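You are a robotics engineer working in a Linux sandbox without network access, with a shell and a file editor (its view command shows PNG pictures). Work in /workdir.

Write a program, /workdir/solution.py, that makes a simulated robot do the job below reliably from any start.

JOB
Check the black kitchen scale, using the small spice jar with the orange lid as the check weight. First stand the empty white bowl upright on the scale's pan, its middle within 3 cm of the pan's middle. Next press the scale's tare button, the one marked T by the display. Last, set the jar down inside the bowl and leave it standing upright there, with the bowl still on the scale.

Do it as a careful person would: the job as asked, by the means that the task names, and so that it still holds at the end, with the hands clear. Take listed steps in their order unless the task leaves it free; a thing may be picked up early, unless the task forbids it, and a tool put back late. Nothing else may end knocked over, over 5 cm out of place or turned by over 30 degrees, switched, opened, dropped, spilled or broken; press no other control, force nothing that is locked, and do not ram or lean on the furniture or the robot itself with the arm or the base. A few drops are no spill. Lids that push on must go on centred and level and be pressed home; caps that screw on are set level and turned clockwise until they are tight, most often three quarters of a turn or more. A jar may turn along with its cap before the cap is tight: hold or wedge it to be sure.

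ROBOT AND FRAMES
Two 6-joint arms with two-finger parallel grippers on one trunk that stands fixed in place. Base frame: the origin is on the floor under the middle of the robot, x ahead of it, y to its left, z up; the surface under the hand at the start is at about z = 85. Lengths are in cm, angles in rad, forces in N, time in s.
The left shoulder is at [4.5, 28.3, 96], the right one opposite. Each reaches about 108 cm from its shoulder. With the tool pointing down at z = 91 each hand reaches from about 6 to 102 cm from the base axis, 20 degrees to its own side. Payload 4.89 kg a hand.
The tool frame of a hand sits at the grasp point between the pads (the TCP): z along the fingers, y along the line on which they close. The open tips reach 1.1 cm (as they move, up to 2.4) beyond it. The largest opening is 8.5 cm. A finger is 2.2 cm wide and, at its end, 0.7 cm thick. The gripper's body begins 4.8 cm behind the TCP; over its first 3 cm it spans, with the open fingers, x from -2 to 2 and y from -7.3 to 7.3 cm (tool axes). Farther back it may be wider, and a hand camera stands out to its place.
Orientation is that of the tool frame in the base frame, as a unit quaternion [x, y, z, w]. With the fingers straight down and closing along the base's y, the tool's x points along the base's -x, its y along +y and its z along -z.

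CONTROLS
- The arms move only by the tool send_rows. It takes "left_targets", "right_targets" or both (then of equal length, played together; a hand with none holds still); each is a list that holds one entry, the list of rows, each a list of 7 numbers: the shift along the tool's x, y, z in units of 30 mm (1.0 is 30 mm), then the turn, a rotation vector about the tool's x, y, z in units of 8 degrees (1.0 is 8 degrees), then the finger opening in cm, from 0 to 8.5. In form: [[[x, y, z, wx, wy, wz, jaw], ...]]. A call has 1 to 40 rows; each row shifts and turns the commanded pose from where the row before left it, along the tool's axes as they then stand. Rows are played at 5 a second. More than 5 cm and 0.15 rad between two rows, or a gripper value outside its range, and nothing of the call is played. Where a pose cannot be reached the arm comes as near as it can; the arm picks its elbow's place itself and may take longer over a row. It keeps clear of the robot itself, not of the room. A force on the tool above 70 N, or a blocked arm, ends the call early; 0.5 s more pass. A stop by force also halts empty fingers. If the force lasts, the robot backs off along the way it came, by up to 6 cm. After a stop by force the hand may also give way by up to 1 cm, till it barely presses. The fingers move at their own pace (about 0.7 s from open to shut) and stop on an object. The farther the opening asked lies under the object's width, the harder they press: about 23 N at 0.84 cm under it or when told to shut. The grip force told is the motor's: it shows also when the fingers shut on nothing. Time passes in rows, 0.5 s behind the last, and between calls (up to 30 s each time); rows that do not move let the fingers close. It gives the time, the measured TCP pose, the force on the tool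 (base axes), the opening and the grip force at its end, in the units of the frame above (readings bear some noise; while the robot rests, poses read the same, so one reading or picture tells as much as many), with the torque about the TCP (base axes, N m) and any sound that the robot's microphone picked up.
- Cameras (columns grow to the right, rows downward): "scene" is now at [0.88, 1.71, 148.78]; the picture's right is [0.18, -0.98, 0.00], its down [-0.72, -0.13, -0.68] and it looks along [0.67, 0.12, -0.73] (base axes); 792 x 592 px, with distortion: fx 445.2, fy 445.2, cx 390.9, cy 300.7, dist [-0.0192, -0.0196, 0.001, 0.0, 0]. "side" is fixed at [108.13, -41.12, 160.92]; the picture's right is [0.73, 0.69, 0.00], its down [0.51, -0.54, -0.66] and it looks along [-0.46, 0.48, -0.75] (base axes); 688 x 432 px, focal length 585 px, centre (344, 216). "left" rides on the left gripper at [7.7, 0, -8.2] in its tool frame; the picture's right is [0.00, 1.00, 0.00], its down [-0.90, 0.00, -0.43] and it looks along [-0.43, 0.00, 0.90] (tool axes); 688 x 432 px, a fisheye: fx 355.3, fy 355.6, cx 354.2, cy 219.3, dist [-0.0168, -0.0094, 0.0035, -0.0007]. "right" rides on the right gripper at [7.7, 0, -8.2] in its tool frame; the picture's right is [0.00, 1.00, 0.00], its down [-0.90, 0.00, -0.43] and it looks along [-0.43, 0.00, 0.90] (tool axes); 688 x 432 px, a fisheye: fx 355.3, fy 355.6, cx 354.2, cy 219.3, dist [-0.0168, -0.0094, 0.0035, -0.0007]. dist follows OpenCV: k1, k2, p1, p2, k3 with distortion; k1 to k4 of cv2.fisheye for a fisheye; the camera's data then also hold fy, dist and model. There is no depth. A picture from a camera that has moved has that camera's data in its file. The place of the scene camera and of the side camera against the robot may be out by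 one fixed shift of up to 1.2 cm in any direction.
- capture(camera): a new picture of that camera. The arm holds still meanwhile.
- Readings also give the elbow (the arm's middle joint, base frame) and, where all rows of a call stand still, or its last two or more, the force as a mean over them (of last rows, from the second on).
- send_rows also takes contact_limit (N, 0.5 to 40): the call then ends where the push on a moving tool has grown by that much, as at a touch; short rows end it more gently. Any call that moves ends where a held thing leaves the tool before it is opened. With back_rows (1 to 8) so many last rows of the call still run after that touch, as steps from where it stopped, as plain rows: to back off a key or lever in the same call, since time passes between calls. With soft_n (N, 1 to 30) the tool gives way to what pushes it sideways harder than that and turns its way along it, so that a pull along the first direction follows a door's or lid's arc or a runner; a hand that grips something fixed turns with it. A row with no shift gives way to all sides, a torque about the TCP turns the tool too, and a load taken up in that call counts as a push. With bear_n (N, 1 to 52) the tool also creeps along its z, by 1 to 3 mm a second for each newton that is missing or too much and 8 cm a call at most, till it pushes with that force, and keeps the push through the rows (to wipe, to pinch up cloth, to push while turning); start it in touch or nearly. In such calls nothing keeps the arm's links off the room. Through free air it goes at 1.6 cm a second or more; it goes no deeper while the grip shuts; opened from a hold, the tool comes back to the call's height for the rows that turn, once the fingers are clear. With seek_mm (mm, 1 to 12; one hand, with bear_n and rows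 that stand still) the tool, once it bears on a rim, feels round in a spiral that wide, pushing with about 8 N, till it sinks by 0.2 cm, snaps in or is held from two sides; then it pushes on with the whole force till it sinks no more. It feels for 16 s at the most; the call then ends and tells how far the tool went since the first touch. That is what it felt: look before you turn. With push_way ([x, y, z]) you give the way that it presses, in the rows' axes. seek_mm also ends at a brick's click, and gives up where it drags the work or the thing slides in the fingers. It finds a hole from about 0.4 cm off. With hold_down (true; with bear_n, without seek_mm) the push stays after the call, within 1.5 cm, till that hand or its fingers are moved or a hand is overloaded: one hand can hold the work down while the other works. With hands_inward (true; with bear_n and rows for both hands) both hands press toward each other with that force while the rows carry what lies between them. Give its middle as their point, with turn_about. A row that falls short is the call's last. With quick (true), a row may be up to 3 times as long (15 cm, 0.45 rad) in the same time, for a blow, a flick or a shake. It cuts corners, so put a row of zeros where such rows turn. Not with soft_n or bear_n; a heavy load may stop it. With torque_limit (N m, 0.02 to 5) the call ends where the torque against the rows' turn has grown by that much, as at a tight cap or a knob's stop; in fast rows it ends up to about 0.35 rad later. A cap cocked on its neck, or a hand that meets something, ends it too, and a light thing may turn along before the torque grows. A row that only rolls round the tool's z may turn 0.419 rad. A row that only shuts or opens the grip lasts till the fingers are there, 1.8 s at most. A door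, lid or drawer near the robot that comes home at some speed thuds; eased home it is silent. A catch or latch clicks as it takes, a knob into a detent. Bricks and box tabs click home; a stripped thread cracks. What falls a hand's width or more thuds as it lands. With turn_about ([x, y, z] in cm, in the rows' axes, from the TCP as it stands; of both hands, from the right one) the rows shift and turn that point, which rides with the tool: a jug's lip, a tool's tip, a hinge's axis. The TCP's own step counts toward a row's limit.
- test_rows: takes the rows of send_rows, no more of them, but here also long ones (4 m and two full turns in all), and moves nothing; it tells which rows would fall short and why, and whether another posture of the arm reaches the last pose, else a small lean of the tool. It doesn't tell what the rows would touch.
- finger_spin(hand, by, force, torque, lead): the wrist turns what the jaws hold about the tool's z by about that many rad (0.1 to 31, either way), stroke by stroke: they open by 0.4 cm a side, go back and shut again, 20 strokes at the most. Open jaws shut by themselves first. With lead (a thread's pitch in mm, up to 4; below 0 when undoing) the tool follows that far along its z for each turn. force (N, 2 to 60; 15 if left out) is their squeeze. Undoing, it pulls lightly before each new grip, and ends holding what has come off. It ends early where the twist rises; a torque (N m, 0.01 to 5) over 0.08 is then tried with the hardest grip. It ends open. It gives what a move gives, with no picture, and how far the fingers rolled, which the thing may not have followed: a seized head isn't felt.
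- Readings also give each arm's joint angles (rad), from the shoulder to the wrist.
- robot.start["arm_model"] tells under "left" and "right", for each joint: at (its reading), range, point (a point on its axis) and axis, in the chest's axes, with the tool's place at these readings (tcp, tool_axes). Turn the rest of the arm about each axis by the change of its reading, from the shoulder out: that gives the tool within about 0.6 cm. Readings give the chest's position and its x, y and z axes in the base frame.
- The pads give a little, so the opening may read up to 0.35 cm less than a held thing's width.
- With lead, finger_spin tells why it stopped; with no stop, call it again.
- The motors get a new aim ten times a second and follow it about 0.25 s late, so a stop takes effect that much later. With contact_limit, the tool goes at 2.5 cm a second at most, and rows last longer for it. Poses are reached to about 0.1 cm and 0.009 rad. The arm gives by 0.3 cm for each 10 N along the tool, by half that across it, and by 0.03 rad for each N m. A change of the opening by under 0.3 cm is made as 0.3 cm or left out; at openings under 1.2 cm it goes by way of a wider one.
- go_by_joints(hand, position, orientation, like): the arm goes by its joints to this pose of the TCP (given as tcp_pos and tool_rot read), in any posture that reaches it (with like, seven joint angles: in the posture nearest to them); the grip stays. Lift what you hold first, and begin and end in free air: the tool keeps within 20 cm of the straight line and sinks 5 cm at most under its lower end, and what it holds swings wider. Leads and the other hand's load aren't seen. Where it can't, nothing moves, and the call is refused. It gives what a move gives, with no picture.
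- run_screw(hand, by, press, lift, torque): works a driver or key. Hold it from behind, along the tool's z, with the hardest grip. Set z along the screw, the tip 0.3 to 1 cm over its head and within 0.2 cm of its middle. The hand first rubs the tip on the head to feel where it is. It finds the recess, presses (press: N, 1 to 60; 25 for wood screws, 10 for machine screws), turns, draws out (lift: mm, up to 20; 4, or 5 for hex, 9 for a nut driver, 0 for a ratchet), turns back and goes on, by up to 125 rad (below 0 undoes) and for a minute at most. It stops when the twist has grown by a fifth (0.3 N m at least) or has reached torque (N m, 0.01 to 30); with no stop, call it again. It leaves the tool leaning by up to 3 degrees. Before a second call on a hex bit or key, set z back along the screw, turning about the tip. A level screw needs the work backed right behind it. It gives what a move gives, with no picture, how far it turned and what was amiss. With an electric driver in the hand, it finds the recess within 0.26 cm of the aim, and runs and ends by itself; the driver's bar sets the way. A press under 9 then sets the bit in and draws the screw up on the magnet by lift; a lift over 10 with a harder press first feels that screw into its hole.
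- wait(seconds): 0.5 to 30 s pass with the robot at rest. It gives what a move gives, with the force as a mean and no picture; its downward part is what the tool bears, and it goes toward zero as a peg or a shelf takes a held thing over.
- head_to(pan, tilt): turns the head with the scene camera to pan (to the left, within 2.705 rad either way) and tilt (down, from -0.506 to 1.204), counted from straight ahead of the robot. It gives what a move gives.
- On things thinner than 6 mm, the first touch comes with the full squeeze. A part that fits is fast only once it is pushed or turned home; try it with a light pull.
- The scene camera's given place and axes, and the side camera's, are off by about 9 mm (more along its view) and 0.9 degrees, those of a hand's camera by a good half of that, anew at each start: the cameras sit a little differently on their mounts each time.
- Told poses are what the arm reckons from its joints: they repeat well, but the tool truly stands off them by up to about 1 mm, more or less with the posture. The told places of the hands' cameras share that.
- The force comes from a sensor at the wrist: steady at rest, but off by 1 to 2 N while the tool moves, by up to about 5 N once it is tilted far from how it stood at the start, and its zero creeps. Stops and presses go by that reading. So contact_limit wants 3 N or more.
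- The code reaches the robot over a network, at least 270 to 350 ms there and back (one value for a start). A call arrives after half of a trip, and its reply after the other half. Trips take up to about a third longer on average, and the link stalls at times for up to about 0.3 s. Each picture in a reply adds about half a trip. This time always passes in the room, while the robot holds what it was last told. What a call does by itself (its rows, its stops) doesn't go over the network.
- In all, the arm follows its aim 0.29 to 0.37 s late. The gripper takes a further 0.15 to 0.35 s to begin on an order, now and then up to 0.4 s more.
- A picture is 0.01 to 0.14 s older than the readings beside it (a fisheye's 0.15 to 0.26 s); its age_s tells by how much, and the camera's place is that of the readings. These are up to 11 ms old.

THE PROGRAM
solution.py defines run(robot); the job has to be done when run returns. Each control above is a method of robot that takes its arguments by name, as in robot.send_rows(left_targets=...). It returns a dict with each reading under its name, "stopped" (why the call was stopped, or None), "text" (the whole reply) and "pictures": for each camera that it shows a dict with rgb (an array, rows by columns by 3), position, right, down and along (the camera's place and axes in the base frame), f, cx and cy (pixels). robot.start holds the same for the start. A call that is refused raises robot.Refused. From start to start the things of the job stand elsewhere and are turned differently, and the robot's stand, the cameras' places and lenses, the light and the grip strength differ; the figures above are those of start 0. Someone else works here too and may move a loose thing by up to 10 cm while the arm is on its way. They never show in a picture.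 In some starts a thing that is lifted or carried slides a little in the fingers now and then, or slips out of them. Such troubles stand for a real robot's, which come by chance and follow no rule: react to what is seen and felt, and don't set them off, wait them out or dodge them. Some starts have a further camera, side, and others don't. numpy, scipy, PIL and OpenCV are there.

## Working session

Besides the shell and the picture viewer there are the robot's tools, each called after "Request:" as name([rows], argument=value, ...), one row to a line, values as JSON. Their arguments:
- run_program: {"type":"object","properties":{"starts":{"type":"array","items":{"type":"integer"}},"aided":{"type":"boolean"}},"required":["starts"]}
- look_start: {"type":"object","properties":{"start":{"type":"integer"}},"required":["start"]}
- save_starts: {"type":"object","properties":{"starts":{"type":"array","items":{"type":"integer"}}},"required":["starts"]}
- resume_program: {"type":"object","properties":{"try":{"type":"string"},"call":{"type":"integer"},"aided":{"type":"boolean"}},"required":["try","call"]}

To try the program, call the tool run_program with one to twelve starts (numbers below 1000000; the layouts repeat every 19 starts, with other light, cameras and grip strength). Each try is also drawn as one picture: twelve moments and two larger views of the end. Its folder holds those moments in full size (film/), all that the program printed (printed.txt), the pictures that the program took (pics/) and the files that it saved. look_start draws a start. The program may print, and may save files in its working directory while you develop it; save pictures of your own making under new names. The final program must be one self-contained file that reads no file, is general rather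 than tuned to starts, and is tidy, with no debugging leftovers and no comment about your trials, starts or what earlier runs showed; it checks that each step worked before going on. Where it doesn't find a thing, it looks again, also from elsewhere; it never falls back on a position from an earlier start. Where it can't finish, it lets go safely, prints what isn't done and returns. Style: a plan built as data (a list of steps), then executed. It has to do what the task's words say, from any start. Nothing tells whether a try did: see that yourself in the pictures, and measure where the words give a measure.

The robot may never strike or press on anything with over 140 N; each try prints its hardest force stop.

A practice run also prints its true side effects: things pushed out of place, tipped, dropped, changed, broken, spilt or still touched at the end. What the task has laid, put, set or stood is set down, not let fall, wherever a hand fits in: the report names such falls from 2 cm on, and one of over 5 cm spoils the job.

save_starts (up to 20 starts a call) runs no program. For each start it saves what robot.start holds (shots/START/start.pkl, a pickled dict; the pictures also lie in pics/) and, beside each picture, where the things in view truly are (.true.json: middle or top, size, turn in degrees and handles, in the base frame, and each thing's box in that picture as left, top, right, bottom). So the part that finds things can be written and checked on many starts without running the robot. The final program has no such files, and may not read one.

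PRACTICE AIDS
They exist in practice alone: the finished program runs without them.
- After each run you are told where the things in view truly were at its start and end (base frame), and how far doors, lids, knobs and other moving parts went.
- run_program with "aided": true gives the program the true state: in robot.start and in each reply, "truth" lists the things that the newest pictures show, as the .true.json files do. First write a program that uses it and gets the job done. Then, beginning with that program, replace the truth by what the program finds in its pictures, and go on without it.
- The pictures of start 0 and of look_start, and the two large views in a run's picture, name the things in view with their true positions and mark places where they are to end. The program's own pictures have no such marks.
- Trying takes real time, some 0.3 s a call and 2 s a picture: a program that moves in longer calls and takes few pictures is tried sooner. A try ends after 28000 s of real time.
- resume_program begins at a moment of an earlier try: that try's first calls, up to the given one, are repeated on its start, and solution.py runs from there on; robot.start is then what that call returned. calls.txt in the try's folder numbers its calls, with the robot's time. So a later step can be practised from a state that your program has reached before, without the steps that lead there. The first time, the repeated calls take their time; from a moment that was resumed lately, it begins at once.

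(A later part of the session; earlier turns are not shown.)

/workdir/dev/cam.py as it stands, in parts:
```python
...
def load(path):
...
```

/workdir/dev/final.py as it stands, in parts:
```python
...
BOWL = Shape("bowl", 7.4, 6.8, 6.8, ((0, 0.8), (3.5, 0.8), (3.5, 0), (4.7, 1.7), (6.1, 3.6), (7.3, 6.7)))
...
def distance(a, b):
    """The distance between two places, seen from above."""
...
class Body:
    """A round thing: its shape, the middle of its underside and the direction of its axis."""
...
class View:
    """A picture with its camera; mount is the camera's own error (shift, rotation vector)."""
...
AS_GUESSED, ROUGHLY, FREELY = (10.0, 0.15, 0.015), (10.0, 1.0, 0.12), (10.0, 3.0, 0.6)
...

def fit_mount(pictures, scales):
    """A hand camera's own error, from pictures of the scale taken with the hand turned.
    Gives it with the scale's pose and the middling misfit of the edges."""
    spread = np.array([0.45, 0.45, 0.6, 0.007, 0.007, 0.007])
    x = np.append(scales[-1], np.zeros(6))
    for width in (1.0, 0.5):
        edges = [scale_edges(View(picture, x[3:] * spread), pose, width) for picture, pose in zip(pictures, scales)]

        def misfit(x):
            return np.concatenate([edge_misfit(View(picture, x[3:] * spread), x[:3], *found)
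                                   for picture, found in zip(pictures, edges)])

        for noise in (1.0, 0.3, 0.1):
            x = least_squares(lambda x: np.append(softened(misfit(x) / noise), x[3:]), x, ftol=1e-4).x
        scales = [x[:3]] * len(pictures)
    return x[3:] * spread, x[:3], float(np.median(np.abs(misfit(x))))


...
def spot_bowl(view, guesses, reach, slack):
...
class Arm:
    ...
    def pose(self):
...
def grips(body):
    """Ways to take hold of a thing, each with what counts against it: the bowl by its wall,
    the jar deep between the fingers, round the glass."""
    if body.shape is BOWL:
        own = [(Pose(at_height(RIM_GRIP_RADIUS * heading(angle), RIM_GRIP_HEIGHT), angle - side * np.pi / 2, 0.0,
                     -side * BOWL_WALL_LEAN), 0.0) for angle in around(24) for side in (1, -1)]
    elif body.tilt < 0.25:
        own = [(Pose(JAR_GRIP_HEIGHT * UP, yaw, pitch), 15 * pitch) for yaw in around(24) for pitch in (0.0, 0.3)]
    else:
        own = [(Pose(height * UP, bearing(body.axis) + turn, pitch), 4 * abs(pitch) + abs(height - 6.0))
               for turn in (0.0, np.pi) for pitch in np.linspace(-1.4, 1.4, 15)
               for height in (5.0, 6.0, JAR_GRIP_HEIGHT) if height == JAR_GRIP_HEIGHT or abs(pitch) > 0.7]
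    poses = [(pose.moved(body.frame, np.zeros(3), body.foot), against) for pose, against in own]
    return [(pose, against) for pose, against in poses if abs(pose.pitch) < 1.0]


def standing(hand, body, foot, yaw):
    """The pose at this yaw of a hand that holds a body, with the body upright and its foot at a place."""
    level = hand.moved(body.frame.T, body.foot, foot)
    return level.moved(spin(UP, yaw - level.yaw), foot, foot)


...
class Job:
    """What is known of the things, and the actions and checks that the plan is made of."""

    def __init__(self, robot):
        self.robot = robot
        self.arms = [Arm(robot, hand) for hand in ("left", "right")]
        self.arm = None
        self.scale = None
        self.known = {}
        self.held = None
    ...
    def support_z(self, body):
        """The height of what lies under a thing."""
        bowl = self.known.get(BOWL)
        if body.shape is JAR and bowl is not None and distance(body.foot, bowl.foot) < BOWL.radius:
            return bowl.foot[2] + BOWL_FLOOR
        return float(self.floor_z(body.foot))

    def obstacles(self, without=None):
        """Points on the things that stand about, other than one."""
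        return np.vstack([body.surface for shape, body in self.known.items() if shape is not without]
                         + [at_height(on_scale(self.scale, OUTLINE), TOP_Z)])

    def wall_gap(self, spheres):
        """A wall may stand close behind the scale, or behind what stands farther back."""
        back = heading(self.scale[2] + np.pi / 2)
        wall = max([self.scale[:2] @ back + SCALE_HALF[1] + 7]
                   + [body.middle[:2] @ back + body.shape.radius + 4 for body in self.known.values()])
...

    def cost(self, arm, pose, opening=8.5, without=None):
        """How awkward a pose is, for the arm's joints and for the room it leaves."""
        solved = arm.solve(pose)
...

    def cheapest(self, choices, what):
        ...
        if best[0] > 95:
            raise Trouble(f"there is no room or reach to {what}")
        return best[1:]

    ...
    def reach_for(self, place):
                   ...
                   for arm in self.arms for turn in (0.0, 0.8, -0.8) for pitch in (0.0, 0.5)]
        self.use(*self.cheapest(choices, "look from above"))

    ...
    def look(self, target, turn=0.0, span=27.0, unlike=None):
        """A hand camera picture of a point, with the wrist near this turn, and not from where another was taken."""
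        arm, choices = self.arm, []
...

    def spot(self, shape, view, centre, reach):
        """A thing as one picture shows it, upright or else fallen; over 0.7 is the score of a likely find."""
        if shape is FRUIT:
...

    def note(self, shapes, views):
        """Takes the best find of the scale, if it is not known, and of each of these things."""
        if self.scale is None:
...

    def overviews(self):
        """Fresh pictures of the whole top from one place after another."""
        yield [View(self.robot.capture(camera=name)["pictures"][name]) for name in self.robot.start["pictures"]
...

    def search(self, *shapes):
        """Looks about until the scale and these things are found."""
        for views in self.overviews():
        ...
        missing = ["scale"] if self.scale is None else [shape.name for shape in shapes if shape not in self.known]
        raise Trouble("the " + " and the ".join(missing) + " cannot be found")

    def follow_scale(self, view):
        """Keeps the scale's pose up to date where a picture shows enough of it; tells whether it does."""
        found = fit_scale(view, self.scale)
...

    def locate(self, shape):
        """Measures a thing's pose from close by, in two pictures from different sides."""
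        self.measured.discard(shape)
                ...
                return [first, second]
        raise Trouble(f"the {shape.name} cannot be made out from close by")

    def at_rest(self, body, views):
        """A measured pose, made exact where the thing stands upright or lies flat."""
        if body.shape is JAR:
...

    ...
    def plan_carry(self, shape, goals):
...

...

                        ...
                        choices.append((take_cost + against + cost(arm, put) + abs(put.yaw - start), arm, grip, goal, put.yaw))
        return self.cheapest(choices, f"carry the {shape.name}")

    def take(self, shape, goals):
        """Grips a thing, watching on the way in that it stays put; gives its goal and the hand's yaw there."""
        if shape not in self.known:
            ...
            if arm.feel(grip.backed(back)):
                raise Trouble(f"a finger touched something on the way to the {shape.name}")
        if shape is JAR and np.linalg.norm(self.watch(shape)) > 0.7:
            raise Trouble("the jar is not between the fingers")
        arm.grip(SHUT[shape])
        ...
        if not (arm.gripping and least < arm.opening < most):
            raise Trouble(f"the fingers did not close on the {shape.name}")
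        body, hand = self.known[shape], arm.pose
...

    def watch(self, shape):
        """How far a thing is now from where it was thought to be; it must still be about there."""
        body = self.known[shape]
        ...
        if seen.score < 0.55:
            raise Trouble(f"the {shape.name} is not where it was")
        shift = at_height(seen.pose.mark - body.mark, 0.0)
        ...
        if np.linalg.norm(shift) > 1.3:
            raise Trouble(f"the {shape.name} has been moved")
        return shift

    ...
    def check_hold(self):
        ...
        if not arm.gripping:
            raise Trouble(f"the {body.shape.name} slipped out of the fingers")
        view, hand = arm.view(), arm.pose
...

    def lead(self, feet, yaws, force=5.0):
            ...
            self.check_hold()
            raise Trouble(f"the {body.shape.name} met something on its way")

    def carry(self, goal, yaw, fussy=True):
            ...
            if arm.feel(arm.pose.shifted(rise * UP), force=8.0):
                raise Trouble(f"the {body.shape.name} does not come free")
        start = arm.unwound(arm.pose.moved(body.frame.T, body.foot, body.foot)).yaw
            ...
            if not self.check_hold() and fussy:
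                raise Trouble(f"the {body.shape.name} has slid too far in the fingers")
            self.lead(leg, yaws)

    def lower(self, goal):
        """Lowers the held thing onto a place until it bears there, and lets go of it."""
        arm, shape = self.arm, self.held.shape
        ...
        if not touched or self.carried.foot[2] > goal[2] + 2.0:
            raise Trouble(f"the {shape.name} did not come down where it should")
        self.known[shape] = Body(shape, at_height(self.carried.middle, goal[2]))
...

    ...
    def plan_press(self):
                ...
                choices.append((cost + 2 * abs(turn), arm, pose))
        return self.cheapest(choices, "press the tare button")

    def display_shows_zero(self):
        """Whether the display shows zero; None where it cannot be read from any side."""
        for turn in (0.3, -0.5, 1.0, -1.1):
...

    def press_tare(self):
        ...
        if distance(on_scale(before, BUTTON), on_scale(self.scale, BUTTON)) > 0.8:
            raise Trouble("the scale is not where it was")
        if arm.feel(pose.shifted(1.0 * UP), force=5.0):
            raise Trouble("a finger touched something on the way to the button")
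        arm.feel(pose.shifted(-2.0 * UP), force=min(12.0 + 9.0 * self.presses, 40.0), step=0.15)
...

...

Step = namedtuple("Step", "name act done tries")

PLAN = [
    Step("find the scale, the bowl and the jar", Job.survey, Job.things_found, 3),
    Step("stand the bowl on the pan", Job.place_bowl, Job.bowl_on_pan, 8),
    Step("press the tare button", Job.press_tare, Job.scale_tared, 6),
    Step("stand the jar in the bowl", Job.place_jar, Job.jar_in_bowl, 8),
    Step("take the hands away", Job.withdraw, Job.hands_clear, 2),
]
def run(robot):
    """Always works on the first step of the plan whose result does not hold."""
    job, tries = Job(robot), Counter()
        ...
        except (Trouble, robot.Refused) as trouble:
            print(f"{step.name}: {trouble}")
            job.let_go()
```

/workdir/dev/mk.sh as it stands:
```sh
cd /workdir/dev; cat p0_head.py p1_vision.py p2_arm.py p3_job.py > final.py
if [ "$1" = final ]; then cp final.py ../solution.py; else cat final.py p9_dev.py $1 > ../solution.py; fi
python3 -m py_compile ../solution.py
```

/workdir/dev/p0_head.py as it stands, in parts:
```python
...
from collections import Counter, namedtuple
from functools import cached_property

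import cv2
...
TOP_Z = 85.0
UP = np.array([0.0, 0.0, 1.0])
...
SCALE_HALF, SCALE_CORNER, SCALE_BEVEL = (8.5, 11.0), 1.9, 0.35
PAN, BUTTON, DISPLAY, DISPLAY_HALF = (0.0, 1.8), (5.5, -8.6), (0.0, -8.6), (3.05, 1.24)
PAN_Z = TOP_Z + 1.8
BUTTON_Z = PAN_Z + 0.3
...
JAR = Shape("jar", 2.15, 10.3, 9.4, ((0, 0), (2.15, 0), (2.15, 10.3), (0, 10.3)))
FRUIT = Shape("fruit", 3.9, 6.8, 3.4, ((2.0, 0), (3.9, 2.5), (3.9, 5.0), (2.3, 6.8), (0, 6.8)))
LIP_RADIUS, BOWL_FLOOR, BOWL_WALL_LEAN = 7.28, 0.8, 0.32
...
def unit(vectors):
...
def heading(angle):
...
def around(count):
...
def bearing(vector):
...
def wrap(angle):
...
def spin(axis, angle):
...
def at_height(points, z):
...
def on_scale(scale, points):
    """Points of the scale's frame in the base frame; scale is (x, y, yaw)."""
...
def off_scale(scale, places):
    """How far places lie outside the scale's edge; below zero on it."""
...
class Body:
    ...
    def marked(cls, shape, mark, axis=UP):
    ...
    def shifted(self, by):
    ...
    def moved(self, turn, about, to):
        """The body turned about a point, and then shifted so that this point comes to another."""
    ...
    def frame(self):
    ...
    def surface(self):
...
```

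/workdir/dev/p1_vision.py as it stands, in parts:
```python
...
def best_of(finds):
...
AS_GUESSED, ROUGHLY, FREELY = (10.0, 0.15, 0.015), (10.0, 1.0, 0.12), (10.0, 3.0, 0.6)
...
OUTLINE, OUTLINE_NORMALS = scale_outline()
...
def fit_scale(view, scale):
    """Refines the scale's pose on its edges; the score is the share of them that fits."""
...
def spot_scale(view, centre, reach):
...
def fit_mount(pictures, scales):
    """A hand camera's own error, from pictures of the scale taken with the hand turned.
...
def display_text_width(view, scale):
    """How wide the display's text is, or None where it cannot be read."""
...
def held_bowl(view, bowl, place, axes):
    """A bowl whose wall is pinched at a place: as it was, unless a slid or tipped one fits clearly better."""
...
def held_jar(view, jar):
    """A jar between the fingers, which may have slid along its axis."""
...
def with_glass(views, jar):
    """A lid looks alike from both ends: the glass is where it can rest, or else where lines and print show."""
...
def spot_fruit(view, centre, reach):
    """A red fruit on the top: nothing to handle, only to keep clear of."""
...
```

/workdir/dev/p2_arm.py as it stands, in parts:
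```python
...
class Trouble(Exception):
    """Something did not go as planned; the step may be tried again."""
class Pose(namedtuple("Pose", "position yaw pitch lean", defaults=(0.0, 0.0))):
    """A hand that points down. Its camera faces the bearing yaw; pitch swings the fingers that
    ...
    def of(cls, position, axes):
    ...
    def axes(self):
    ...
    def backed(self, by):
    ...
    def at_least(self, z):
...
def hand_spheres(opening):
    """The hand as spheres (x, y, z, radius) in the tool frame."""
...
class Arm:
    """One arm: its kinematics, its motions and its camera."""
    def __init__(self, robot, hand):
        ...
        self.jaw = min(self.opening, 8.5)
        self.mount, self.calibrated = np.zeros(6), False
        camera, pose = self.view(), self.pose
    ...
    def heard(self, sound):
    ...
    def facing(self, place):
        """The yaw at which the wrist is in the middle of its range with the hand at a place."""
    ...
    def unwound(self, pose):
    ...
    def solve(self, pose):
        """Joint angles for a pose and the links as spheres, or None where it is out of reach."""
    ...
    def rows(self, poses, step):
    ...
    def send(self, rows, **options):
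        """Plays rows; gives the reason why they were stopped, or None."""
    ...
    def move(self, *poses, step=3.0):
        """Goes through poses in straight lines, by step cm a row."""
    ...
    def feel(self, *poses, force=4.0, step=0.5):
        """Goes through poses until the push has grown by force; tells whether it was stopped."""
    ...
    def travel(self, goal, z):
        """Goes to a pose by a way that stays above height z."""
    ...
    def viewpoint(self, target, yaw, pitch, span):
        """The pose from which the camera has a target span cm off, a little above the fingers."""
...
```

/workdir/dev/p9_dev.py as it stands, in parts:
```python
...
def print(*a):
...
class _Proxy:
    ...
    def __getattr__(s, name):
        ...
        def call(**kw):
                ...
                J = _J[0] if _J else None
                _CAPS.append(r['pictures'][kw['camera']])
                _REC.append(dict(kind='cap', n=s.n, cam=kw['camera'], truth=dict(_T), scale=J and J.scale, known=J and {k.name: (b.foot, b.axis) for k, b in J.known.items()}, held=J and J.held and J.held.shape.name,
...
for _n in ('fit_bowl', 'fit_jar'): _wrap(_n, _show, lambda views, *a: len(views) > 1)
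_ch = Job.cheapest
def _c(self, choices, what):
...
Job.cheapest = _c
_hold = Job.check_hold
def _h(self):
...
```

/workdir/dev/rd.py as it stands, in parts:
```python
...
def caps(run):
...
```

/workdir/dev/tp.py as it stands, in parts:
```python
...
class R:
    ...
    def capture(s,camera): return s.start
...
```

```bash
cd /workdir; grep -h fit_mount runs/00[6-9]_*/trace.txt | sed 's/array//g' | awk '{print $NF}' | tr -d ']' | sort -n | tr '\n' ' '; echo; grep -h fit_mount runs/00[6-9]_*/trace.txt | sed 's/array//g; s/fit_mount//' | cut -c1-60 | awk -F, '{print $3}' | sort -n | tr '\n' ' '; cd dev; cat rd.py; cat > t10.py <<'E'
import sys, glob, pickle, numpy as np
from final import *
from rd import *
from cam import *
for run in sys.argv[1:]:
    for c in caps(run):
        if c['held']=='jar':
            v=View(load(c['file']), c['mount'][c['cam']])
            b=Body(BOWL,*c['known']['bowl'])
            f=spot_bowl(v,[b],13,AS_GUESSED)
            t=c['truth']['cereal bowl']['centre']
            print(run[-11:],c['n'],'dist %.1f z %.1f'%(distance(c['pose'][c['cam']][0],b.foot),c['pose'][c['cam']][0][2]),'score %.2f err %.2f'%(f.score,distance(f.pose.foot,t)))
E
python3 t10.py ../runs/009_start2[6-9] ../runs/009_start3[0-6]
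```

```text
0.012 0.012 0.013 0.013 0.013 0.014 0.014 0.014 0.015 0.016 0.016 0.016 0.017 0.018 0.018 0.018 0.019 0.019 0.019 0.019 0.019 0.019 0.02 0.02 0.02 0.02 0.021 0.021 0.021 0.022 0.024 0.024 0.024 0.028 0.029 0.029 
 -1.506  -1.147  -1.119  -1.118  -1.085  -0.993  -0.697  -0.682  -0.655  -0.625  -0.442  -0.371  -0.295  -0.255  -0.228  -0.175  -0.139  -0.062  -0.015   0.028   0.127   0.166   0.177   0.188   0.343   0.42    0.482   0.483   0.493   0.629  0.654   0.663   0.684   0.9     0.947   1.883 """recorded captures of a try"""
import glob, os, pickle, re, sys, numpy as np
from cam import load
def caps(run):
    rec = pickle.load(open(run + '/rec.pkl', 'rb'))
    files = sorted((f for f in glob.glob(run + '/pics/*.png') if not os.path.basename(f).startswith('000')), key=lambda f: int(os.path.basename(f).split('_')[0]))
    cs = [r for r in rec if r['kind'] == 'cap']
    for c, f in zip(cs, files): c['file'] = f
    return cs, [r for r in rec if r['kind'] == 'spot']Traceback (most recent call last):
  File "/workdir/dev/t10.py", line 7, in <module>
    if c['held']=='jar':
       ~^^^^^^^^
TypeError: list indices must be integers or slices, not str
```

```bash
cd /workdir/dev; sed -i 's/in caps(run):/in caps(run)[0]:/' t10.py; python3 t10.py ../runs/009_start2[6-9] ../runs/009_start3[0-6]
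```

```text
009_start26 57 dist 18.8 z 96.5 score 0.71 err 0.33
009_start26 59 dist 13.3 z 96.7 score 0.72 err 0.44
009_start26 81 dist 14.7 z 96.5 score 0.42 err 0.35
009_start26 84 dist 11.8 z 102.6 score 0.33 err 5.47
009_start26 86 dist 0.2 z 102.7 score 0.66 err 0.30
009_start27 57 dist 24.5 z 96.5 score 0.45 err 0.40
009_start27 60 dist 11.7 z 102.6 score 0.84 err 0.23
009_start27 62 dist 0.1 z 102.6 score 0.64 err 0.20
009_start28 59 dist 23.4 z 96.5 score 0.18 err 12.50
009_start28 62 dist 11.7 z 102.6 score 0.38 err 9.00
009_start28 64 dist 0.1 z 102.7 score 0.71 err 0.28
009_start29 57 dist 13.5 z 96.5 score 0.30 err 8.08
009_start29 60 dist 11.6 z 102.5 score 0.42 err 4.86
009_start29 62 dist 0.2 z 102.6 score 0.62 err 0.27
009_start30 89 dist 14.0 z 96.5 score 0.23 err 8.71
009_start30 92 dist 11.2 z 102.4 score 0.57 err 0.39
009_start30 94 dist 11.2 z 101.2 score 0.34 err 2.37
009_start30 117 dist 14.2 z 96.6 score 0.51 err 0.14
009_start30 120 dist 11.5 z 102.6 score 0.79 err 0.06
009_start30 122 dist 0.1 z 102.6 score 0.68 err 0.07
009_start31 67 dist 20.3 z 96.5 score 0.36 err 12.28
009_start31 70 dist 11.6 z 102.5 score 0.14 err 12.75
009_start31 72 dist 0.0 z 102.6 score 0.66 err 0.25
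009_start32 82 dist 25.5 z 96.5 score 0.29 err 12.84
009_start32 85 dist 11.9 z 102.5 score 0.64 err 0.25
009_start32 87 dist 0.1 z 103.1 score 0.72 err 0.10
009_start33 57 dist 20.5 z 96.5 score 0.18 err 11.73
009_start33 60 dist 11.7 z 102.5 score 0.40 err 12.93
009_start33 62 dist 0.1 z 102.5 score 0.61 err 0.29
009_start34 57 dist 20.9 z 96.4 score 0.32 err 11.55
009_start34 79 dist 21.2 z 96.5 score 0.34 err 1.11
009_start34 82 dist 11.6 z 102.4 score 0.74 err 0.01
009_start34 84 dist 0.1 z 102.4 score 0.62 err 0.15
009_start35 57 dist 20.6 z 96.5 score 0.39 err 13.52
009_start35 60 dist 11.8 z 102.4 score 0.34 err 9.94
009_start35 62 dist 0.0 z 102.5 score 0.65 err 0.29
009_start36 57 dist 32.1 z 96.4 score 0.08 err 12.84
009_start36 59 dist 21.5 z 96.4 score 0.28 err 13.06
009_start36 62 dist 11.7 z 102.4 score 0.37 err 9.77
009_start36 64 dist 0.0 z 102.4 score 0.65 err 0.12
```

```bash
cd /workdir/dev; mkdir -p v2; cp p*.py v2/; cat > p3_job.py <<'E'

# ---------------------------------------------------------------- the job

TRAVEL_Z = TOP_Z + 18.5
CARRY_Z = PAN_Z + 2.7
CLEARANCE = 3.5
FINGER_TIP = 2.3
RIM_GRIP_RADIUS, RIM_GRIP_HEIGHT = 6.95, 6.1
JAR_GRIP_HEIGHT = 7.0
SHUT = {BOWL: 0.0, JAR: 3.4}
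GRIPPED_WIDTH = {BOWL: (0.4, 1.9), JAR: (3.7, 4.9)}
RULED_OUT = 100.0


def open_width(body):
    return 4.5 if body.shape is BOWL else 7.5 if body.tilt < 0.25 else 6.0


def grips(body):
    """Ways to take hold of a thing, each with what counts against it: the bowl by its wall,
    the jar deep between the fingers, round the glass."""
    if body.shape is BOWL:
        own = [(Pose(at_height(RIM_GRIP_RADIUS * heading(angle), RIM_GRIP_HEIGHT), angle - side * np.pi / 2, 0.0,
                     -side * BOWL_WALL_LEAN), 0.0) for angle in around(24) for side in (1, -1)]
    elif body.tilt < 0.25:
        own = [(Pose(JAR_GRIP_HEIGHT * UP, yaw, pitch), 15 * pitch) for yaw in around(24) for pitch in (0.0, 0.3)]
    else:
        own = [(Pose(height * UP, bearing(body.axis) + turn, pitch), 4 * abs(pitch) + abs(height - 6.0))
               for turn in (0.0, np.pi) for pitch in np.linspace(-1.4, 1.4, 15)
               for height in (5.0, 6.0, JAR_GRIP_HEIGHT) if height == JAR_GRIP_HEIGHT or abs(pitch) > 0.7]
    poses = [(pose.moved(body.frame, np.zeros(3), body.foot), against) for pose, against in own]
    return [(pose, against) for pose, against in poses if pose.axes[2, 2] < -0.5]


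def standing(hand, body, foot, yaw):
    """The pose at this yaw of a hand that holds a body, with the body upright and its foot at a place."""
    level = hand.moved(body.frame.T, body.foot, foot)
    return level.moved(spin(UP, yaw - level.yaw), foot, foot)


def crowding(gap, wanted, least):
    return 8 * max(0.0, 1 - gap / wanted) ** 2 + (RULED_OUT if gap < least else 0.0)


class Job:
    """What is known of the things, and the actions and checks that the plan is made of."""

    def __init__(self, robot):
        self.robot = robot
        self.arms = [Arm(robot, hand) for hand in ("left", "right")]
        self.ready = []
        self.arm = None
        self.scale = None
        self.known = {}
        self.held = None
        self.pick_places = []
        self.set_down, self.measured = set(), set()
        self.presses, self.tared, self.withdrawn = 0, False, False

    # Room and reach

    @property
    def pan(self):
        return at_height(on_scale(self.scale, PAN), PAN_Z)

    @property
    def bowl_floor(self):
        return self.known[BOWL].foot + BOWL_FLOOR * UP

    def floor_z(self, places, margin=0.0):
        return np.where(off_scale(self.scale, places) < margin, PAN_Z, TOP_Z)

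    def support_z(self, body):
        """The height of what lies under a thing."""
        if body.shape is JAR and BOWL in self.known and distance(body.middle, self.bowl_floor) < BOWL.radius - 2:
            return self.bowl_floor[2]
        return float(self.floor_z(body.middle))

    def obstacles(self, without=None):
        """Points on the things that stand about, other than one."""
        return np.vstack([body.surface for shape, body in self.known.items() if shape is not without]
                         + [at_height(on_scale(self.scale, OUTLINE), TOP_Z)])

    def wall_gap(self, spheres):
        """A wall may stand close behind the scale, or behind what stands farther back."""
        back = heading(self.scale[2] + np.pi / 2)
        wall = max([self.scale[:2] @ back + SCALE_HALF[1] + 7]
                   + [body.middle[:2] @ back + body.shape.radius + 4 for body in self.known.values()])
        return float(np.min(wall - spheres[:, :2] @ back - spheres[:, 3]))

    def cost(self, arm, pose, opening=8.5, without=None):
        """How awkward a pose is, for the arm's joints and for the room it leaves."""
        solved = arm.solve(pose)
        if solved is None:
            return np.inf
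        joints, links = solved
        hand = hand_spheres(opening)
        hand[:, :3] = pose.position + hand[:, :3] @ pose.axes.T
        spheres = np.vstack([hand, links])
        centres, radii = spheres[:, :3], spheres[:, 3]
        strain = 40 * max(0.0, 0.7 - joints[2]) ** 2 + 0.15 * joints[5] ** 2 + 8 * max(0.0, abs(joints[5]) - 2.3)
        return (strain + 0.3 * max(0.0, 5 - self.wall_gap(spheres)) ** 2
                + crowding(np.min(cdist(centres, self.obstacles(without)).min(1) - radii), 3.5, 0.2)
                + crowding(np.min(centres[:, 2] - radii - self.floor_z(centres, radii)), 1.0, 0.0))

    def choose(self, choices, what, change=6.0):
        """Takes the cheapest of (cost, arm, ...), where a change of arms costs extra; gives its other parts."""
        choices = [choice for choice in choices if choice[0] < RULED_OUT]
        if not choices:
            raise Trouble(f"there is no room or reach to {what}")
        _, arm, *rest = min(choices, key=lambda choice: choice[0] + (0.0 if choice[1] is self.arm else change))
        self.use(arm)
        return rest

    def park(self, arm):
        outward = np.sign(arm.base[1])
        places = at_height(arm.base[:2] + 36 * heading(outward * np.array([0.15, -0.15, -0.45])), TOP_Z + 32)
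        poses = [Pose(place, arm.facing(place)) for place in places]
        arm.travel(min(poses, key=lambda pose: self.cost(arm, pose) + 0.05 * abs(pose.position[1] - outward * 50)),
                   TRAVEL_Z)

    def use(self, arm):
        """Makes an arm the working one, with the other out of its way."""
        if arm is not self.arm:
            self.park(next(other for other in self.arms if other is not arm))
            self.arm = arm

    # Looking

    def look(self, target, turn=0.0, span=27.0, unlike=None, arms=None):
        """A hand camera picture of a point, with the wrist near this turn, and not from where another was taken."""
        choices = []
        for arm, aside, pitch in product(arms or self.ready, (0, -0.45, 0.45, -0.9, 0.9, -1.4, 1.4, -2.1, 2.1),
                                         (0.0, 0.25, 0.5)):
            pose = arm.viewpoint(target, arm.facing(target) + turn + aside, pitch, span).at_least(TRAVEL_Z)
            apart = distance(pose.position + pose.axes @ arm.camera_place, unlike.position) if unlike else np.inf
            choices.append((self.cost(arm, pose) + 5 * abs(aside) + 8 * pitch + 3 * max(0.0, 8 - apart), arm, pose))
        pose, = self.choose(choices, "look from above", change=20.0)
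        self.arm.jaw = 8.5
        self.arm.travel(pose, TRAVEL_Z)
        return self.arm.view()

    def spot(self, shape, view, centre, reach):
        """A thing as one picture shows it, upright or else fallen; over 0.7 is the score of a likely find."""
        if shape is FRUIT:
            return spot_fruit(view, centre, reach)
        spot = spot_bowl if shape is BOWL else spot_jar
        upright = [Body(shape, at_height(centre, z)) for z in (TOP_Z, PAN_Z + (BOWL_FLOOR if shape is JAR else 0.0))]
        found = spot(view, upright, reach, ROUGHLY)
        if found.score > 0.85:
            return found
        tilts = ((0.22, 7.7), (0.45, 7.7)) if shape is BOWL else ((1.57, 2.2), (1.57, 4.5), (1.1, 8.5))
        fallen = [Body.marked(shape, at_height(centre, TOP_Z + z), at_height(np.sin(tilt) * way, np.cos(tilt)))
                  for tilt, z in tilts for way in heading(around(8))]
        other = spot(view, fallen, reach, ROUGHLY)
        return other if other.score > found.score + 0.08 else found

    def note(self, shapes, views):
        """Takes the best find of the scale, if it is not known, and of each of these things."""
        if self.scale is None:
            found = best_of(spot_scale(view, (60.0, 0.0), 80) for view in views)
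            if found.score < 0.55:
                return
            self.scale = found.pose
        for shape in shapes:
            found = best_of(self.spot(shape, view, self.scale, 42) for view in views)
            if found.score > (0.55 if shape is FRUIT else 0.7):
                self.known[shape] = found.pose

    def picture_from(self, camera):
        return View(self.robot.capture(camera=camera)["pictures"][camera])

    def overviews(self):
        """Fresh pictures of the whole top from one place after another."""
        far_cameras = [name for name in self.robot.start["pictures"] if name not in ("left", "right")]
        yield [self.picture_from(name) for name in far_cameras] + [arm.view() for arm in self.arms]
        if self.ready:
            for offset, turn in (((0, -8), 0.0), ((-16, -20), 0.6), ((16, -20), -0.6), ((-16, 2), 0.0), ((16, 2), 0.0)):
                with suppress(Trouble):
                    yield [self.look(at_height(on_scale(self.scale, offset), TOP_Z), turn, span=40.0)]
            self.park(self.arm)
        for pan in (0.6, -0.6, 0.0):
            self.robot.head_to(pan=pan, tilt=0.85)
            yield [self.picture_from("scene")]
        if not self.ready:
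            for arm in self.arms:
                here = arm.pose
                drawn_in = here.shifted(6 * unit(at_height(arm.base - here.position, 0.0))).at_least(TOP_Z + 36)
                for turn in (0.8, -0.8, 0.0):
                    arm.move(drawn_in._replace(yaw=here.yaw + turn))
                    yield [arm.view()]

    def search(self, *shapes):
        """Looks about until the scale and these things are found."""
        for views in self.overviews():
            self.note([shape for shape in shapes if shape not in self.known], views)
            if self.scale is not None and all(shape in self.known for shape in shapes):
                return
        missing = ["scale"] if self.scale is None else [shape.name for shape in shapes if shape not in self.known]
        raise Trouble("the " + " and the ".join(missing) + " cannot be found")

    def follow_scale(self, view):
        """Keeps the scale's pose up to date where a picture shows enough of it; tells whether it does."""
        found = fit_scale(view, self.scale)
        if found.score < 0.5:
            other = spot_scale(view, self.scale, 13)
            same_way = abs(wrap(other.pose[2] - self.scale[2])) < 1.2
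            found = other if same_way and other.score > max(0.55, found.score + 0.2) else found
        if found.score > 0.4:
            self.scale = found.pose
        return found.score > 0.4

    def follow(self, shape, view):
        """Keeps the place of a thing that may have been pushed up to date; tells whether a picture shows it."""
        body = self.known[shape]
        seen = (spot_bowl if shape is BOWL else spot_jar)(view, [body], 13, AS_GUESSED)
        if seen.score > 0.55:
            self.known[shape] = body.shifted(at_height(seen.pose.mark - body.mark, 0.0))
        return seen.score > 0.55

    def locate(self, shape):
        """Measures a thing's pose from close by, in two pictures from different sides."""
        self.measured.discard(shape)
        span = 27.0 if shape is BOWL else 23.0
        for attempt, turn in enumerate((0.5, -0.8, 0.5, 1.4, -1.5, 0.0)):
            if attempt == 2:
                del self.known[shape]
                self.search(shape)
            first = self.look(self.known[shape].mark, turn, span)
            self.note([FRUIT], [first])
            found = self.spot(shape, first, self.known[shape].mark, 18)
            if found.score < 0.65:
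                continue
            self.known[shape] = found.pose
            views = [first, self.look(found.pose.mark, turn - np.copysign(1.1, turn), span, unlike=first)]
            found = (fit_bowl if shape is BOWL else fit_jar)(views, found.pose, FREELY)
            if found.score > 0.5:
                self.known[shape] = self.at_rest(found.pose, views)
                self.measured.add(shape)
                return views
        raise Trouble(f"the {shape.name} cannot be made out from close by")

    def at_rest(self, body, views):
        """A measured pose, made exact where the thing stands upright or lies flat."""
        if body.shape is JAR:
            body = with_glass(views, body)
        support = self.support_z(body)
        if body.tilt < (0.14 if body.shape is BOWL else 0.2):
            return Body(body.shape, at_height(body.mark, support))
        if body.shape is JAR and abs(body.axis[2]) < 0.17 and abs(body.mark[2] - JAR.radius - support) < 0.7:
            return Body.marked(JAR, at_height(body.mark, support + JAR.radius), unit(at_height(body.axis, 0.0)))
        return body

    def calibrate(self, arm):
        """Measures a hand's camera against the bare scale, seen with the hand turned; tells whether that worked."""
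        pictures, scales = [], []
        for turn, span in ((1.0, 30), (-1.0, 27), (0.0, 33), (1.7, 27), (-1.7, 30), (0.5, 27), (-0.5, 33)):
            view = self.look(at_height(self.scale, PAN_Z), turn, span, arms=[arm])
            found = spot_scale(view, self.scale, 14)
            if found.score < 0.5:
                continue
            if scales and (distance(found.pose, scales[-1]) > 3.0 or abs(wrap(found.pose[2] - scales[-1][2])) > 0.1):
                pictures, scales = [], []
            pictures.append(view.picture)
            scales.append(found.pose)
            if not self.ready:
                self.scale = found.pose
            if len(pictures) >= 3:
                mount, scale, misfit = fit_mount(pictures, scales)
                if misfit < 0.02 * len(pictures):
                    arm.mount, self.scale = mount, scale
                    return True
        return False

    # Taking, carrying and setting down

    def plan_carry(self, shape, goals):
        """Chooses an arm; gives its grip, the best of the goals (place, what counts against it) and its yaw there."""
        body, choices = self.known[shape], []
        turns = np.radians(range(-105, 106, 15) if shape is BOWL else range(-180, 180, 30))

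        def cost(arm, pose):
            there, before = (self.cost(arm, p, open_width(body), shape) for p in (pose, pose.backed(8)))
            return there + before * (0.5 if before < RULED_OUT else 1.0)

        def carries(arm, grip, take_cost):
            start = arm.unwound(grip.moved(body.frame.T, grip.position, grip.position)).yaw
            puts = [(arm.unwound(standing(grip, body, goal, start + turn)), goal, against)
                    for goal, against in goals for turn in turns]
            return min(((take_cost + against + cost(arm, put) + abs(put.yaw - start), arm, grip, goal, put.yaw)
                        for put, goal, against in puts), key=itemgetter(0))

        for arm in self.ready:
            takes = sorted(((cost(arm, grip) + against, grip) for grip, against in grips(body)), key=itemgetter(0))
            for take_cost, grip in takes:
                if take_cost < min([RULED_OUT] + [choice[0] - 0.5 for choice in choices if choice[1] is arm]):
                    choices.append(carries(arm, grip, take_cost))
        return self.choose(choices, f"carry the {shape.name}")

    def take(self, shape, goals):
        """Grips a thing, watching on the way in that it stays put; gives its goal and the hand's yaw there."""
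        grip, goal, yaw = self.plan_carry(shape, goals)
        arm = self.arm
        self.measured.discard(shape)
        self.set_down.discard(shape)
        arm.jaw = open_width(self.known[shape])
        arm.travel(grip.backed(9), TRAVEL_Z)
        for back in (4.5, 0.0):
            grip = grip.shifted(self.watch(shape))
            if arm.feel(grip.backed(back)):
                raise Trouble(f"a finger touched something on the way to the {shape.name}")
        if shape is JAR and np.linalg.norm(self.watch(shape)) > 0.7:
            raise Trouble("the jar is not between the fingers")
        arm.grip(SHUT[shape])
        least, most = GRIPPED_WIDTH[shape]
        if not (arm.gripping and least < arm.opening < most):
            raise Trouble(f"the fingers did not close on the {shape.name}")
        body, hand = self.known[shape], arm.pose
        if shape is JAR:
            across = hand.axes[:, 1]
            body = body.shifted(across * ((hand.position - body.middle) @ across))
        self.pick_places.append(body.middle)
        self.held = body.moved(hand.axes.T, hand.position, np.zeros(3))
        return goal, yaw

    def watch(self, shape):
        """How far a thing is now from where it was thought to be; it must still be about there."""
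        before = self.known[shape]
        if not self.follow(shape, self.arm.view()):
            raise Trouble(f"the {shape.name} is not where it was")
        shift = self.known[shape].mark - before.mark
        if np.linalg.norm(shift) > 1.3:
            raise Trouble(f"the {shape.name} has been moved")
        return shift

    @property
    def carried(self):
        hand = self.arm.pose
        return self.held.moved(hand.axes, np.zeros(3), hand.position)

    def route(self, body, goal):
        """The way of a thing's foot as level legs: low, and higher only from where something has to be cleared."""
        shape = body.shape
        start = body.foot if body.tilt < 0.5 else self.arm.pose.position
        places = np.linspace(start[:2], goal[:2], int(distance(start, goal)) + 2)
        points = self.obstacles(shape)
        spans = cdist(places, points[:, :2])
        ends = np.minimum(spans[0], spans[-1])
        near = spans < np.minimum(shape.radius + 1.5, np.where(ends > shape.radius - 0.5, ends - 0.2, np.inf))
        if body.tilt >= 0.5:
            near[0] |= spans[0] < shape.height - 2
        if shape is BOWL:
            near &= spans[0] > shape.radius - 0.5
        needed = np.maximum.accumulate(np.max(np.where(near, points[:, 2] + CLEARANCE, 0.0), 1))
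        low_steps = np.count_nonzero(needed[1:] <= CARRY_Z)
        legs = [at_height(places[part[0]:part[-1] + 2], CARRY_Z)
                for part in np.array_split(np.arange(low_steps), low_steps // 16 + 1) if len(part)]
        return legs + ([at_height(places[low_steps:], needed[-1])] if needed[-1] > CARRY_Z else [])

    def check_hold(self):
        """Feels and looks how the thing sits in the fingers, and where its goal is; tells whether it is held well."""
        arm, body = self.arm, self.carried
        self.known[body.shape] = body
        if not arm.gripping:
            raise Trouble(f"the {body.shape.name} slipped out of the fingers")
        view, hand = arm.view(), arm.pose
        seen = held_bowl(view, body, hand.position, hand.axes) if body.shape is BOWL else held_jar(view, body)
        if seen.score > 0.45 and np.linalg.norm(seen.pose.foot - body.foot) > 0.4:
            body = self.known[body.shape] = seen.pose
            self.held = body.moved(hand.axes.T, hand.position, np.zeros(3))
        if body.shape is BOWL:
            self.follow_scale(view)
            return arm.opening > 0.75 and body.tilt < 0.25
        if distance(body.foot, self.bowl_floor) < 3.0:
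            self.follow(BOWL, view)
        top = body.foot + JAR.height * body.axis
        return (top - hand.position) @ body.axis > 0.5 and (seen.score > 0.45 or arm.opening > 4.05)

    def lead(self, feet, yaws, force):
        """Moves the held thing upright through places of its foot; gently where it may meet something."""
        arm, body = self.arm, self.carried
        poses = [standing(arm.pose, body, foot, yaw) for foot, yaw in zip(feet, yaws)]
        if arm.feel(*poses, force=force) if force else arm.send(arm.rows(poses, 1.5)):
            self.check_hold()
            raise Trouble(f"the {body.shape.name} met something on its way")

    def carry(self, goal, yaw, fussy=True):
        """Takes the held thing to above a place, checking the hold after each leg."""
        arm, body = self.arm, self.carried
        legs = self.route(body, goal)
        lifted = legs[0][:1]
        if body.tilt > 0.1:
            rise = max(0.0, lifted[0, 2] - 1.0 - body.surface[:, 2].min())
            if arm.feel(arm.pose.shifted(rise * UP), force=10.0):
                raise Trouble(f"the {body.shape.name} does not come free")
        start = arm.unwound(arm.pose.moved(body.frame.T, body.foot, body.foot)).yaw
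        length = max(distance(lifted[0], goal), 1e-6)
        for leg, force in [(lifted, 8.0)] + [(leg, 5.0 if leg[0, 2] == CARRY_Z else None) for leg in legs]:
            self.lead(leg, [yaw + (start - yaw) * distance(foot, goal) / length for foot in leg], force)
            if not self.check_hold() and fussy:
                raise Trouble(f"the {body.shape.name} has slid too far in the fingers")

    def lower(self, goal):
        """Lowers the held thing onto a place until it bears there, and lets go of it."""
        arm, shape = self.arm, self.held.shape
        self.lead([at_height(goal, max(self.carried.foot[2], goal[2] + 1.0))], [arm.pose.yaw], 5.0)
        down = standing(arm.pose, self.carried, goal, arm.pose.yaw)
        touched = arm.feel(down.shifted(1.0 * UP)) or arm.feel(down.shifted(-2.0 * UP), step=0.15)
        if not arm.gripping or self.carried.foot[2] > goal[2] + 1.5:
            self.check_hold()
        if not touched or self.carried.foot[2] > goal[2] + 2.0:
            raise Trouble(f"the {shape.name} did not come down where it should")
        self.known[shape] = Body(shape, at_height(self.carried.middle, goal[2]))
        self.release()

    def release(self):
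        arm, self.held = self.arm, None
        if arm.jaw < arm.opening + 0.2:
            arm.grip(min(arm.opening + 2.7, 8.5))
        if arm.pose.position[2] < TRAVEL_Z - 1:
            arm.move(arm.pose.backed(7), step=1.2)

    def free_places(self, shape, near):
        """A few clear places on the top, between where things have stood, each with what counts against it."""
        points, stood = self.obstacles(shape), self.pick_places + [near]
        places = np.vstack([np.linspace(a[:2], b[:2], 12) for a in stood for b in stood + [self.scale]])
        gaps = np.minimum(cdist(places, points[:, :2]).min(1), off_scale(self.scale, places)) - shape.radius
        against = np.linalg.norm(places - near[:2], axis=1) + 2 * np.maximum(0.0, 3 - gaps)
        chosen = []
        for i in np.argsort(against):
            if gaps[i] > (0.8 if shape is JAR else -1.5) and all(distance(places[i], p) > 6 for p, _ in chosen):
                chosen.append((at_height(places[i], TOP_Z), against[i]))
        return chosen[:4]

    def put_down(self):
        """Stands what is held on the nearest safe place."""
        body = self.carried
        places = self.free_places(body.shape, body.middle)
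        if body.shape is BOWL or self.bowl_on_pan() and self.tared:
            home = self.pan if body.shape is BOWL else self.bowl_floor
            places.append((home, distance(home, body.middle)))
        goal = min(places, key=itemgetter(1))[0]
        if distance(goal, body.foot) > 1.5 or body.tilt > 0.3:
            self.carry(goal, self.arm.pose.yaw, fussy=False)
        self.lower(goal)

    def let_go(self):
        """Gets the working hand free and clear after something went wrong."""
        failures = (Trouble, ValueError, self.robot.Refused)
        for _ in range(2):
            if self.held and self.arm.gripping:
                with suppress(*failures):
                    self.put_down()
        if self.arm:
            with suppress(*failures):
                if self.held and self.arm.gripping:
                    self.arm.feel(self.arm.pose.shifted(-16 * UP), step=0.3)
                self.release()

    # The steps

    def find_scale(self):
        if not self.known:
            self.note([BOWL, JAR, FRUIT], [View(picture) for picture in self.robot.start["pictures"].values()])
        if self.scale is None:
            self.search()

    def scale_found(self):
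        return self.scale is not None

    def measure_cameras(self):
        """Readies each arm that reaches the pan, last the one nearer to the bowl."""
        bowl = self.known[BOWL].foot if BOWL in self.known else self.scale
        over = self.pan + 12 * UP
        for arm in sorted(self.arms, key=lambda arm: -distance(arm.base, bowl)):
            with suppress(Trouble):
                if any(arm.solve(Pose(over, arm.facing(over), pitch)) for pitch in (0.0, 0.3)) and self.calibrate(arm):
                    self.ready.append(arm)
        if not self.ready:
            if self.arm:
                self.park(self.arm)
            self.scale, self.known = None, {}
            self.search()

    def cameras_measured(self):
        return bool(self.ready)

    def find_things(self):
        self.search(BOWL, JAR)

    def things_found(self):
        return BOWL in self.known and JAR in self.known

    def clear_jar_away(self):
        self.locate(JAR)
        if not self.jar_out_of_the_way():
            goal, yaw = self.take(JAR, self.free_places(JAR, self.known[JAR].middle))
            self.carry(goal, yaw)
            self.lower(goal)

    def jar_out_of_the_way(self):
        """The jar may be on the scale or in the bowl only once the bowl is in place and tared."""
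        jar = self.known[JAR]
        return (not self.pick_places or self.bowl_on_pan() and self.tared
                or off_scale(self.scale, jar.surface).min() > -0.5
                and distance(jar.middle, self.bowl_floor) > BOWL.radius - 2)

    def place_bowl(self):
        self.locate(BOWL)
        goal, yaw = self.take(BOWL, [(self.pan, 0.0)])
        self.tared = False
        self.carry(goal, yaw)
        if distance(goal, self.pan) > 1.0:
            self.carry(self.pan, yaw)
        self.lower(self.pan)
        self.set_down.add(BOWL)
        for view in self.locate(BOWL):
            self.follow_scale(view)

    def bowl_on_pan(self):
        bowl = self.known[BOWL]
        return BOWL in self.set_down and bowl.tilt == 0 and bowl.foot[2] == PAN_Z and distance(bowl.foot, self.pan) < 2.3

    def plan_press(self):
        """Chooses an arm; gives the pose in which its shut fingers touch the tare button."""
        button = at_height(on_scale(self.scale, BUTTON), BUTTON_Z + FINGER_TIP)
        poses = [(Pose(button, bearing(self.pan - button) + turn), 2 * abs(turn)) for turn in around(24)]
        return self.choose([(self.cost(arm, pose, 0.0) + self.cost(arm, pose.shifted(8 * UP), 0.0) / 2 + against,
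                             arm, pose) for arm in self.ready for pose, against in poses], "press the tare button")[0]

    def display_shows_zero(self):
        """Whether the display shows zero; None where it cannot be read from any side."""
        for turn in (0.3, -0.5, 1.0, -1.1):
            target = at_height(on_scale(self.scale, (1.5, -7.0)), PAN_Z)
            view = self.look(target, wrap(self.scale[2] + np.pi / 2 - self.arm.facing(target)) + turn)
            width = display_text_width(view, self.scale) if self.follow_scale(view) else None
            if width is not None:
                return width < 3.5
        return None

    def press_tare(self):
        self.plan_press()
        self.display_shows_zero()
        pose, before = self.plan_press(), self.scale
        arm = self.arm
        arm.grip(0.0)
        arm.travel(pose.shifted(8 * UP), TRAVEL_Z - 4)
        self.follow_scale(arm.view())
        if distance(on_scale(before, BUTTON), on_scale(self.scale, BUTTON)) > 0.8:
            raise Trouble("the scale is not where it was")
        if arm.feel(pose.shifted(1.0 * UP), force=5.0):
            raise Trouble("a finger touched something on the way to the button")
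        arm.feel(pose.shifted(-2.0 * UP), force=min(12.0 + 9.0 * self.presses, 40.0), step=0.15)
        self.presses += 1
        clicked = arm.heard("click")
        arm.move(pose.shifted(9 * UP), step=1.5)
        zero = self.display_shows_zero()
        self.tared = clicked if zero is None else zero

    def scale_tared(self):
        return self.tared

    def place_jar(self):
        if BOWL not in self.measured:
            self.locate(BOWL)
            if not self.bowl_on_pan():
                return
        self.locate(JAR)
        if self.jar_in_bowl():
            return
        goals = [(self.bowl_floor, 0.0)]
        if self.known[JAR].tilt > 0.25:
            goals += [(place, 3 + 0.3 * against) for place, against in self.free_places(JAR, self.known[JAR].middle)]
        goal, yaw = self.take(JAR, goals)
        self.measured.discard(BOWL)
        self.carry(goal, yaw)
        if goal[2] == TOP_Z:
            return self.lower(goal)
        if not self.bowl_on_pan():
            raise Trouble("the bowl has left the pan's middle")
        self.lower(self.bowl_floor)
        self.set_down.add(JAR)
        self.locate(BOWL)
        self.locate(JAR)

    def jar_in_bowl(self):
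        jar = self.known[JAR]
        return (JAR in self.set_down and self.measured >= {BOWL, JAR} and jar.tilt == 0
                and distance(jar.foot, self.bowl_floor) < 1.5)

    def withdraw(self):
        self.park(self.arm)
        self.withdrawn = True

    def hands_clear(self):
        return self.withdrawn


Step = namedtuple("Step", "name act done tries")

PLAN = [
    Step("find the scale", Job.find_scale, Job.scale_found, 3),
    Step("measure the hand cameras", Job.measure_cameras, Job.cameras_measured, 3),
    Step("find the bowl and the jar", Job.find_things, Job.things_found, 4),
    Step("keep the jar off the scale until the tare", Job.clear_jar_away, Job.jar_out_of_the_way, 5),
    Step("stand the bowl on the pan", Job.place_bowl, Job.bowl_on_pan, 10),
    Step("press the tare button", Job.press_tare, Job.scale_tared, 7),
    Step("stand the jar in the bowl", Job.place_jar, Job.jar_in_bowl, 10),
    Step("take the hands away", Job.withdraw, Job.hands_clear, 2),
]


def run(robot):
    """Always works on the first step of the plan whose result does not hold."""
    job, tries = Job(robot), Counter()
    while True:
        step = next((step for step in PLAN if not step.done(job)), None)
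        if step is None:
            print("Done.")
            return
        if tries[step] == step.tries:
            break
        tries[step] += 1
        try:
            step.act(job)
        except (Trouble, ValueError, robot.Refused) as trouble:
            print(f"{step.name}: {trouble}")
            job.let_go()
    if job.arm and job.scale_found():
        with suppress(Trouble, robot.Refused):
            job.withdraw()
    print(f"Not done: {step.name}, and what follows it.")
E
python3 - <<'E'
s=open('p0_head.py').read()
s=s.replace("""from functools import cached_property
""","""from contextlib import suppress
from functools import cached_property
from itertools import product
from operator import itemgetter
""")
open('p0_head.py','w').write(s)
s=open('p2_arm.py').read()
s=s.replace("self.mount, self.calibrated = np.zeros(6), False","self.mount = np.zeros(6)")
open('p2_arm.py','w').write(s)
s=open('p9_dev.py').read()
a=s.index("_ch = Job.cheapest"); b=s.index("_hold = Job.check_hold")
s=s[:a]+'''_ch = Job.choose
def _c(self, choices, what, **k):
    r = _ch(self, choices, what, **k)
    if not what.startswith('look'):
        print('    plan', what, self.arm.hand, *[np.round(np.hstack(x), 2) if isinstance(x, tuple) else np.round(x, 2) for x in r], 'costs', [round(float(min([c[0] for c in choices if c[1] is a] + [999])), 1) for a in self.arms])
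    return r
Job.choose = _c
'''+s[b:]
open('p9_dev.py','w').write(s)
E
sh mk.sh; awk 'length>120{print FILENAME": "FNR": "length}' p0_head.py p1_vision.py p2_arm.py p3_job.py
```

```text
p1_vision.py: 393: 123
p3_job.py: 522: 121
```

Request:
run_program(starts=[37,38], aided=true)

```text
start 37: the program ran to its end; ended at 201 s after 82 calls; force stops 0; side effects: none; picture: runs/010_start37/film.png
truly, at the start (base frame, cm): cereal bowl middle [84.1, -9.2, 88.4], turned -135.0 degrees; kitchen scale pan top [78.3, 10.5, 86.8], turned -45.0 degrees; kitchen scale tare button middle [74.9, -0.8, 86.9], slid to -0.0 (shut 0.0, open 0.2); spice jar middle [66.0, -4.1, 90.0], turned 151.0 degrees; cereal bowl top [84.1, -9.2, 85.8], turned -135.0 degrees; lid middle [66.0, -4.1, 94.4], turned 151.0 degrees; apple middle [70.0, 30.4, 88.3], turned -135.0 degrees; side plate middle [99.0, -42.4, 92.0], turned -135.0 degrees; kitchen scale middle [77.1, 9.2, 85.9], turned -45.0 degrees
truly, at the end (base frame, cm): cereal bowl middle [78.5, 11.0, 90.2], turned -137.0 degrees; kitchen scale pan top [78.3, 10.5, 86.8], turned -45.0 degrees; kitchen scale tare button middle [74.9, -0.8, 86.9], slid to -0.0 (shut 0.0, open 0.2); spice jar middle [78.4, 10.8, 92.6], turned 150.0 degrees; cereal bowl top [78.5, 11.0, 87.6], turned -137.0 degrees; apple middle [70.0, 30.4, 88.3], turned -135.0 degrees
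truly, parts that move: kitchen scale tare button slides from 0 (shut) to 2 (open) mm: -0 at the start, -0 to 1.4 on the way, -0 at the end; top drawer slides from 0 (shut) to 475 (open) mm: 0 at the start, 0 to 0 on the way, 0 at the end
Done.

start 38: the program ran to its end; ended at 213 s after 86 calls; force stops 0; side effects: none; picture: runs/010_start38/film.png
truly, at the start (base frame, cm): cereal bowl middle [93.1, -0.2, 88.4], turned -50.0 degrees; kitchen scale pan top [79.3, 11.4, 86.8], turned -45.0 degrees; kitchen scale tare button middle [75.8, 0.1, 86.9], slid to -0.0 (shut 0.0, open 0.2); spice jar middle [49.5, 0.8, 90.0], turned -110.0 degrees; lid middle [49.5, 0.8, 94.4], turned -110.0 degrees; apple middle [70.9, 31.3, 88.3], turned -135.0 degrees; kitchen scale middle [78.0, 10.1, 85.9], turned -45.0 degrees
truly, at the end (base frame, cm): cereal bowl middle [79.4, 11.9, 90.2], turned -50.0 degrees; kitchen scale pan top [79.3, 11.4, 86.8], turned -45.0 degrees; kitchen scale tare button middle [75.8, 0.1, 86.9], slid to -0.0 (shut 0.0, open 0.2); spice jar middle [79.0, 11.7, 92.6], turned -109.0 degrees; cereal bowl top [79.4, 11.9, 87.6], turned -50.0 degrees; apple middle [70.9, 31.3, 88.3], turned -135.0 degrees
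truly, parts that move: kitchen scale tare button slides from 0 (shut) to 2 (open) mm: -0 at the start, -0 to 1.3 on the way, -0 at the end; top drawer slides from 0 (shut) to 475 (open) mm: 0 at the start, 0 to 0 on the way, 0 at the end
Done.
```

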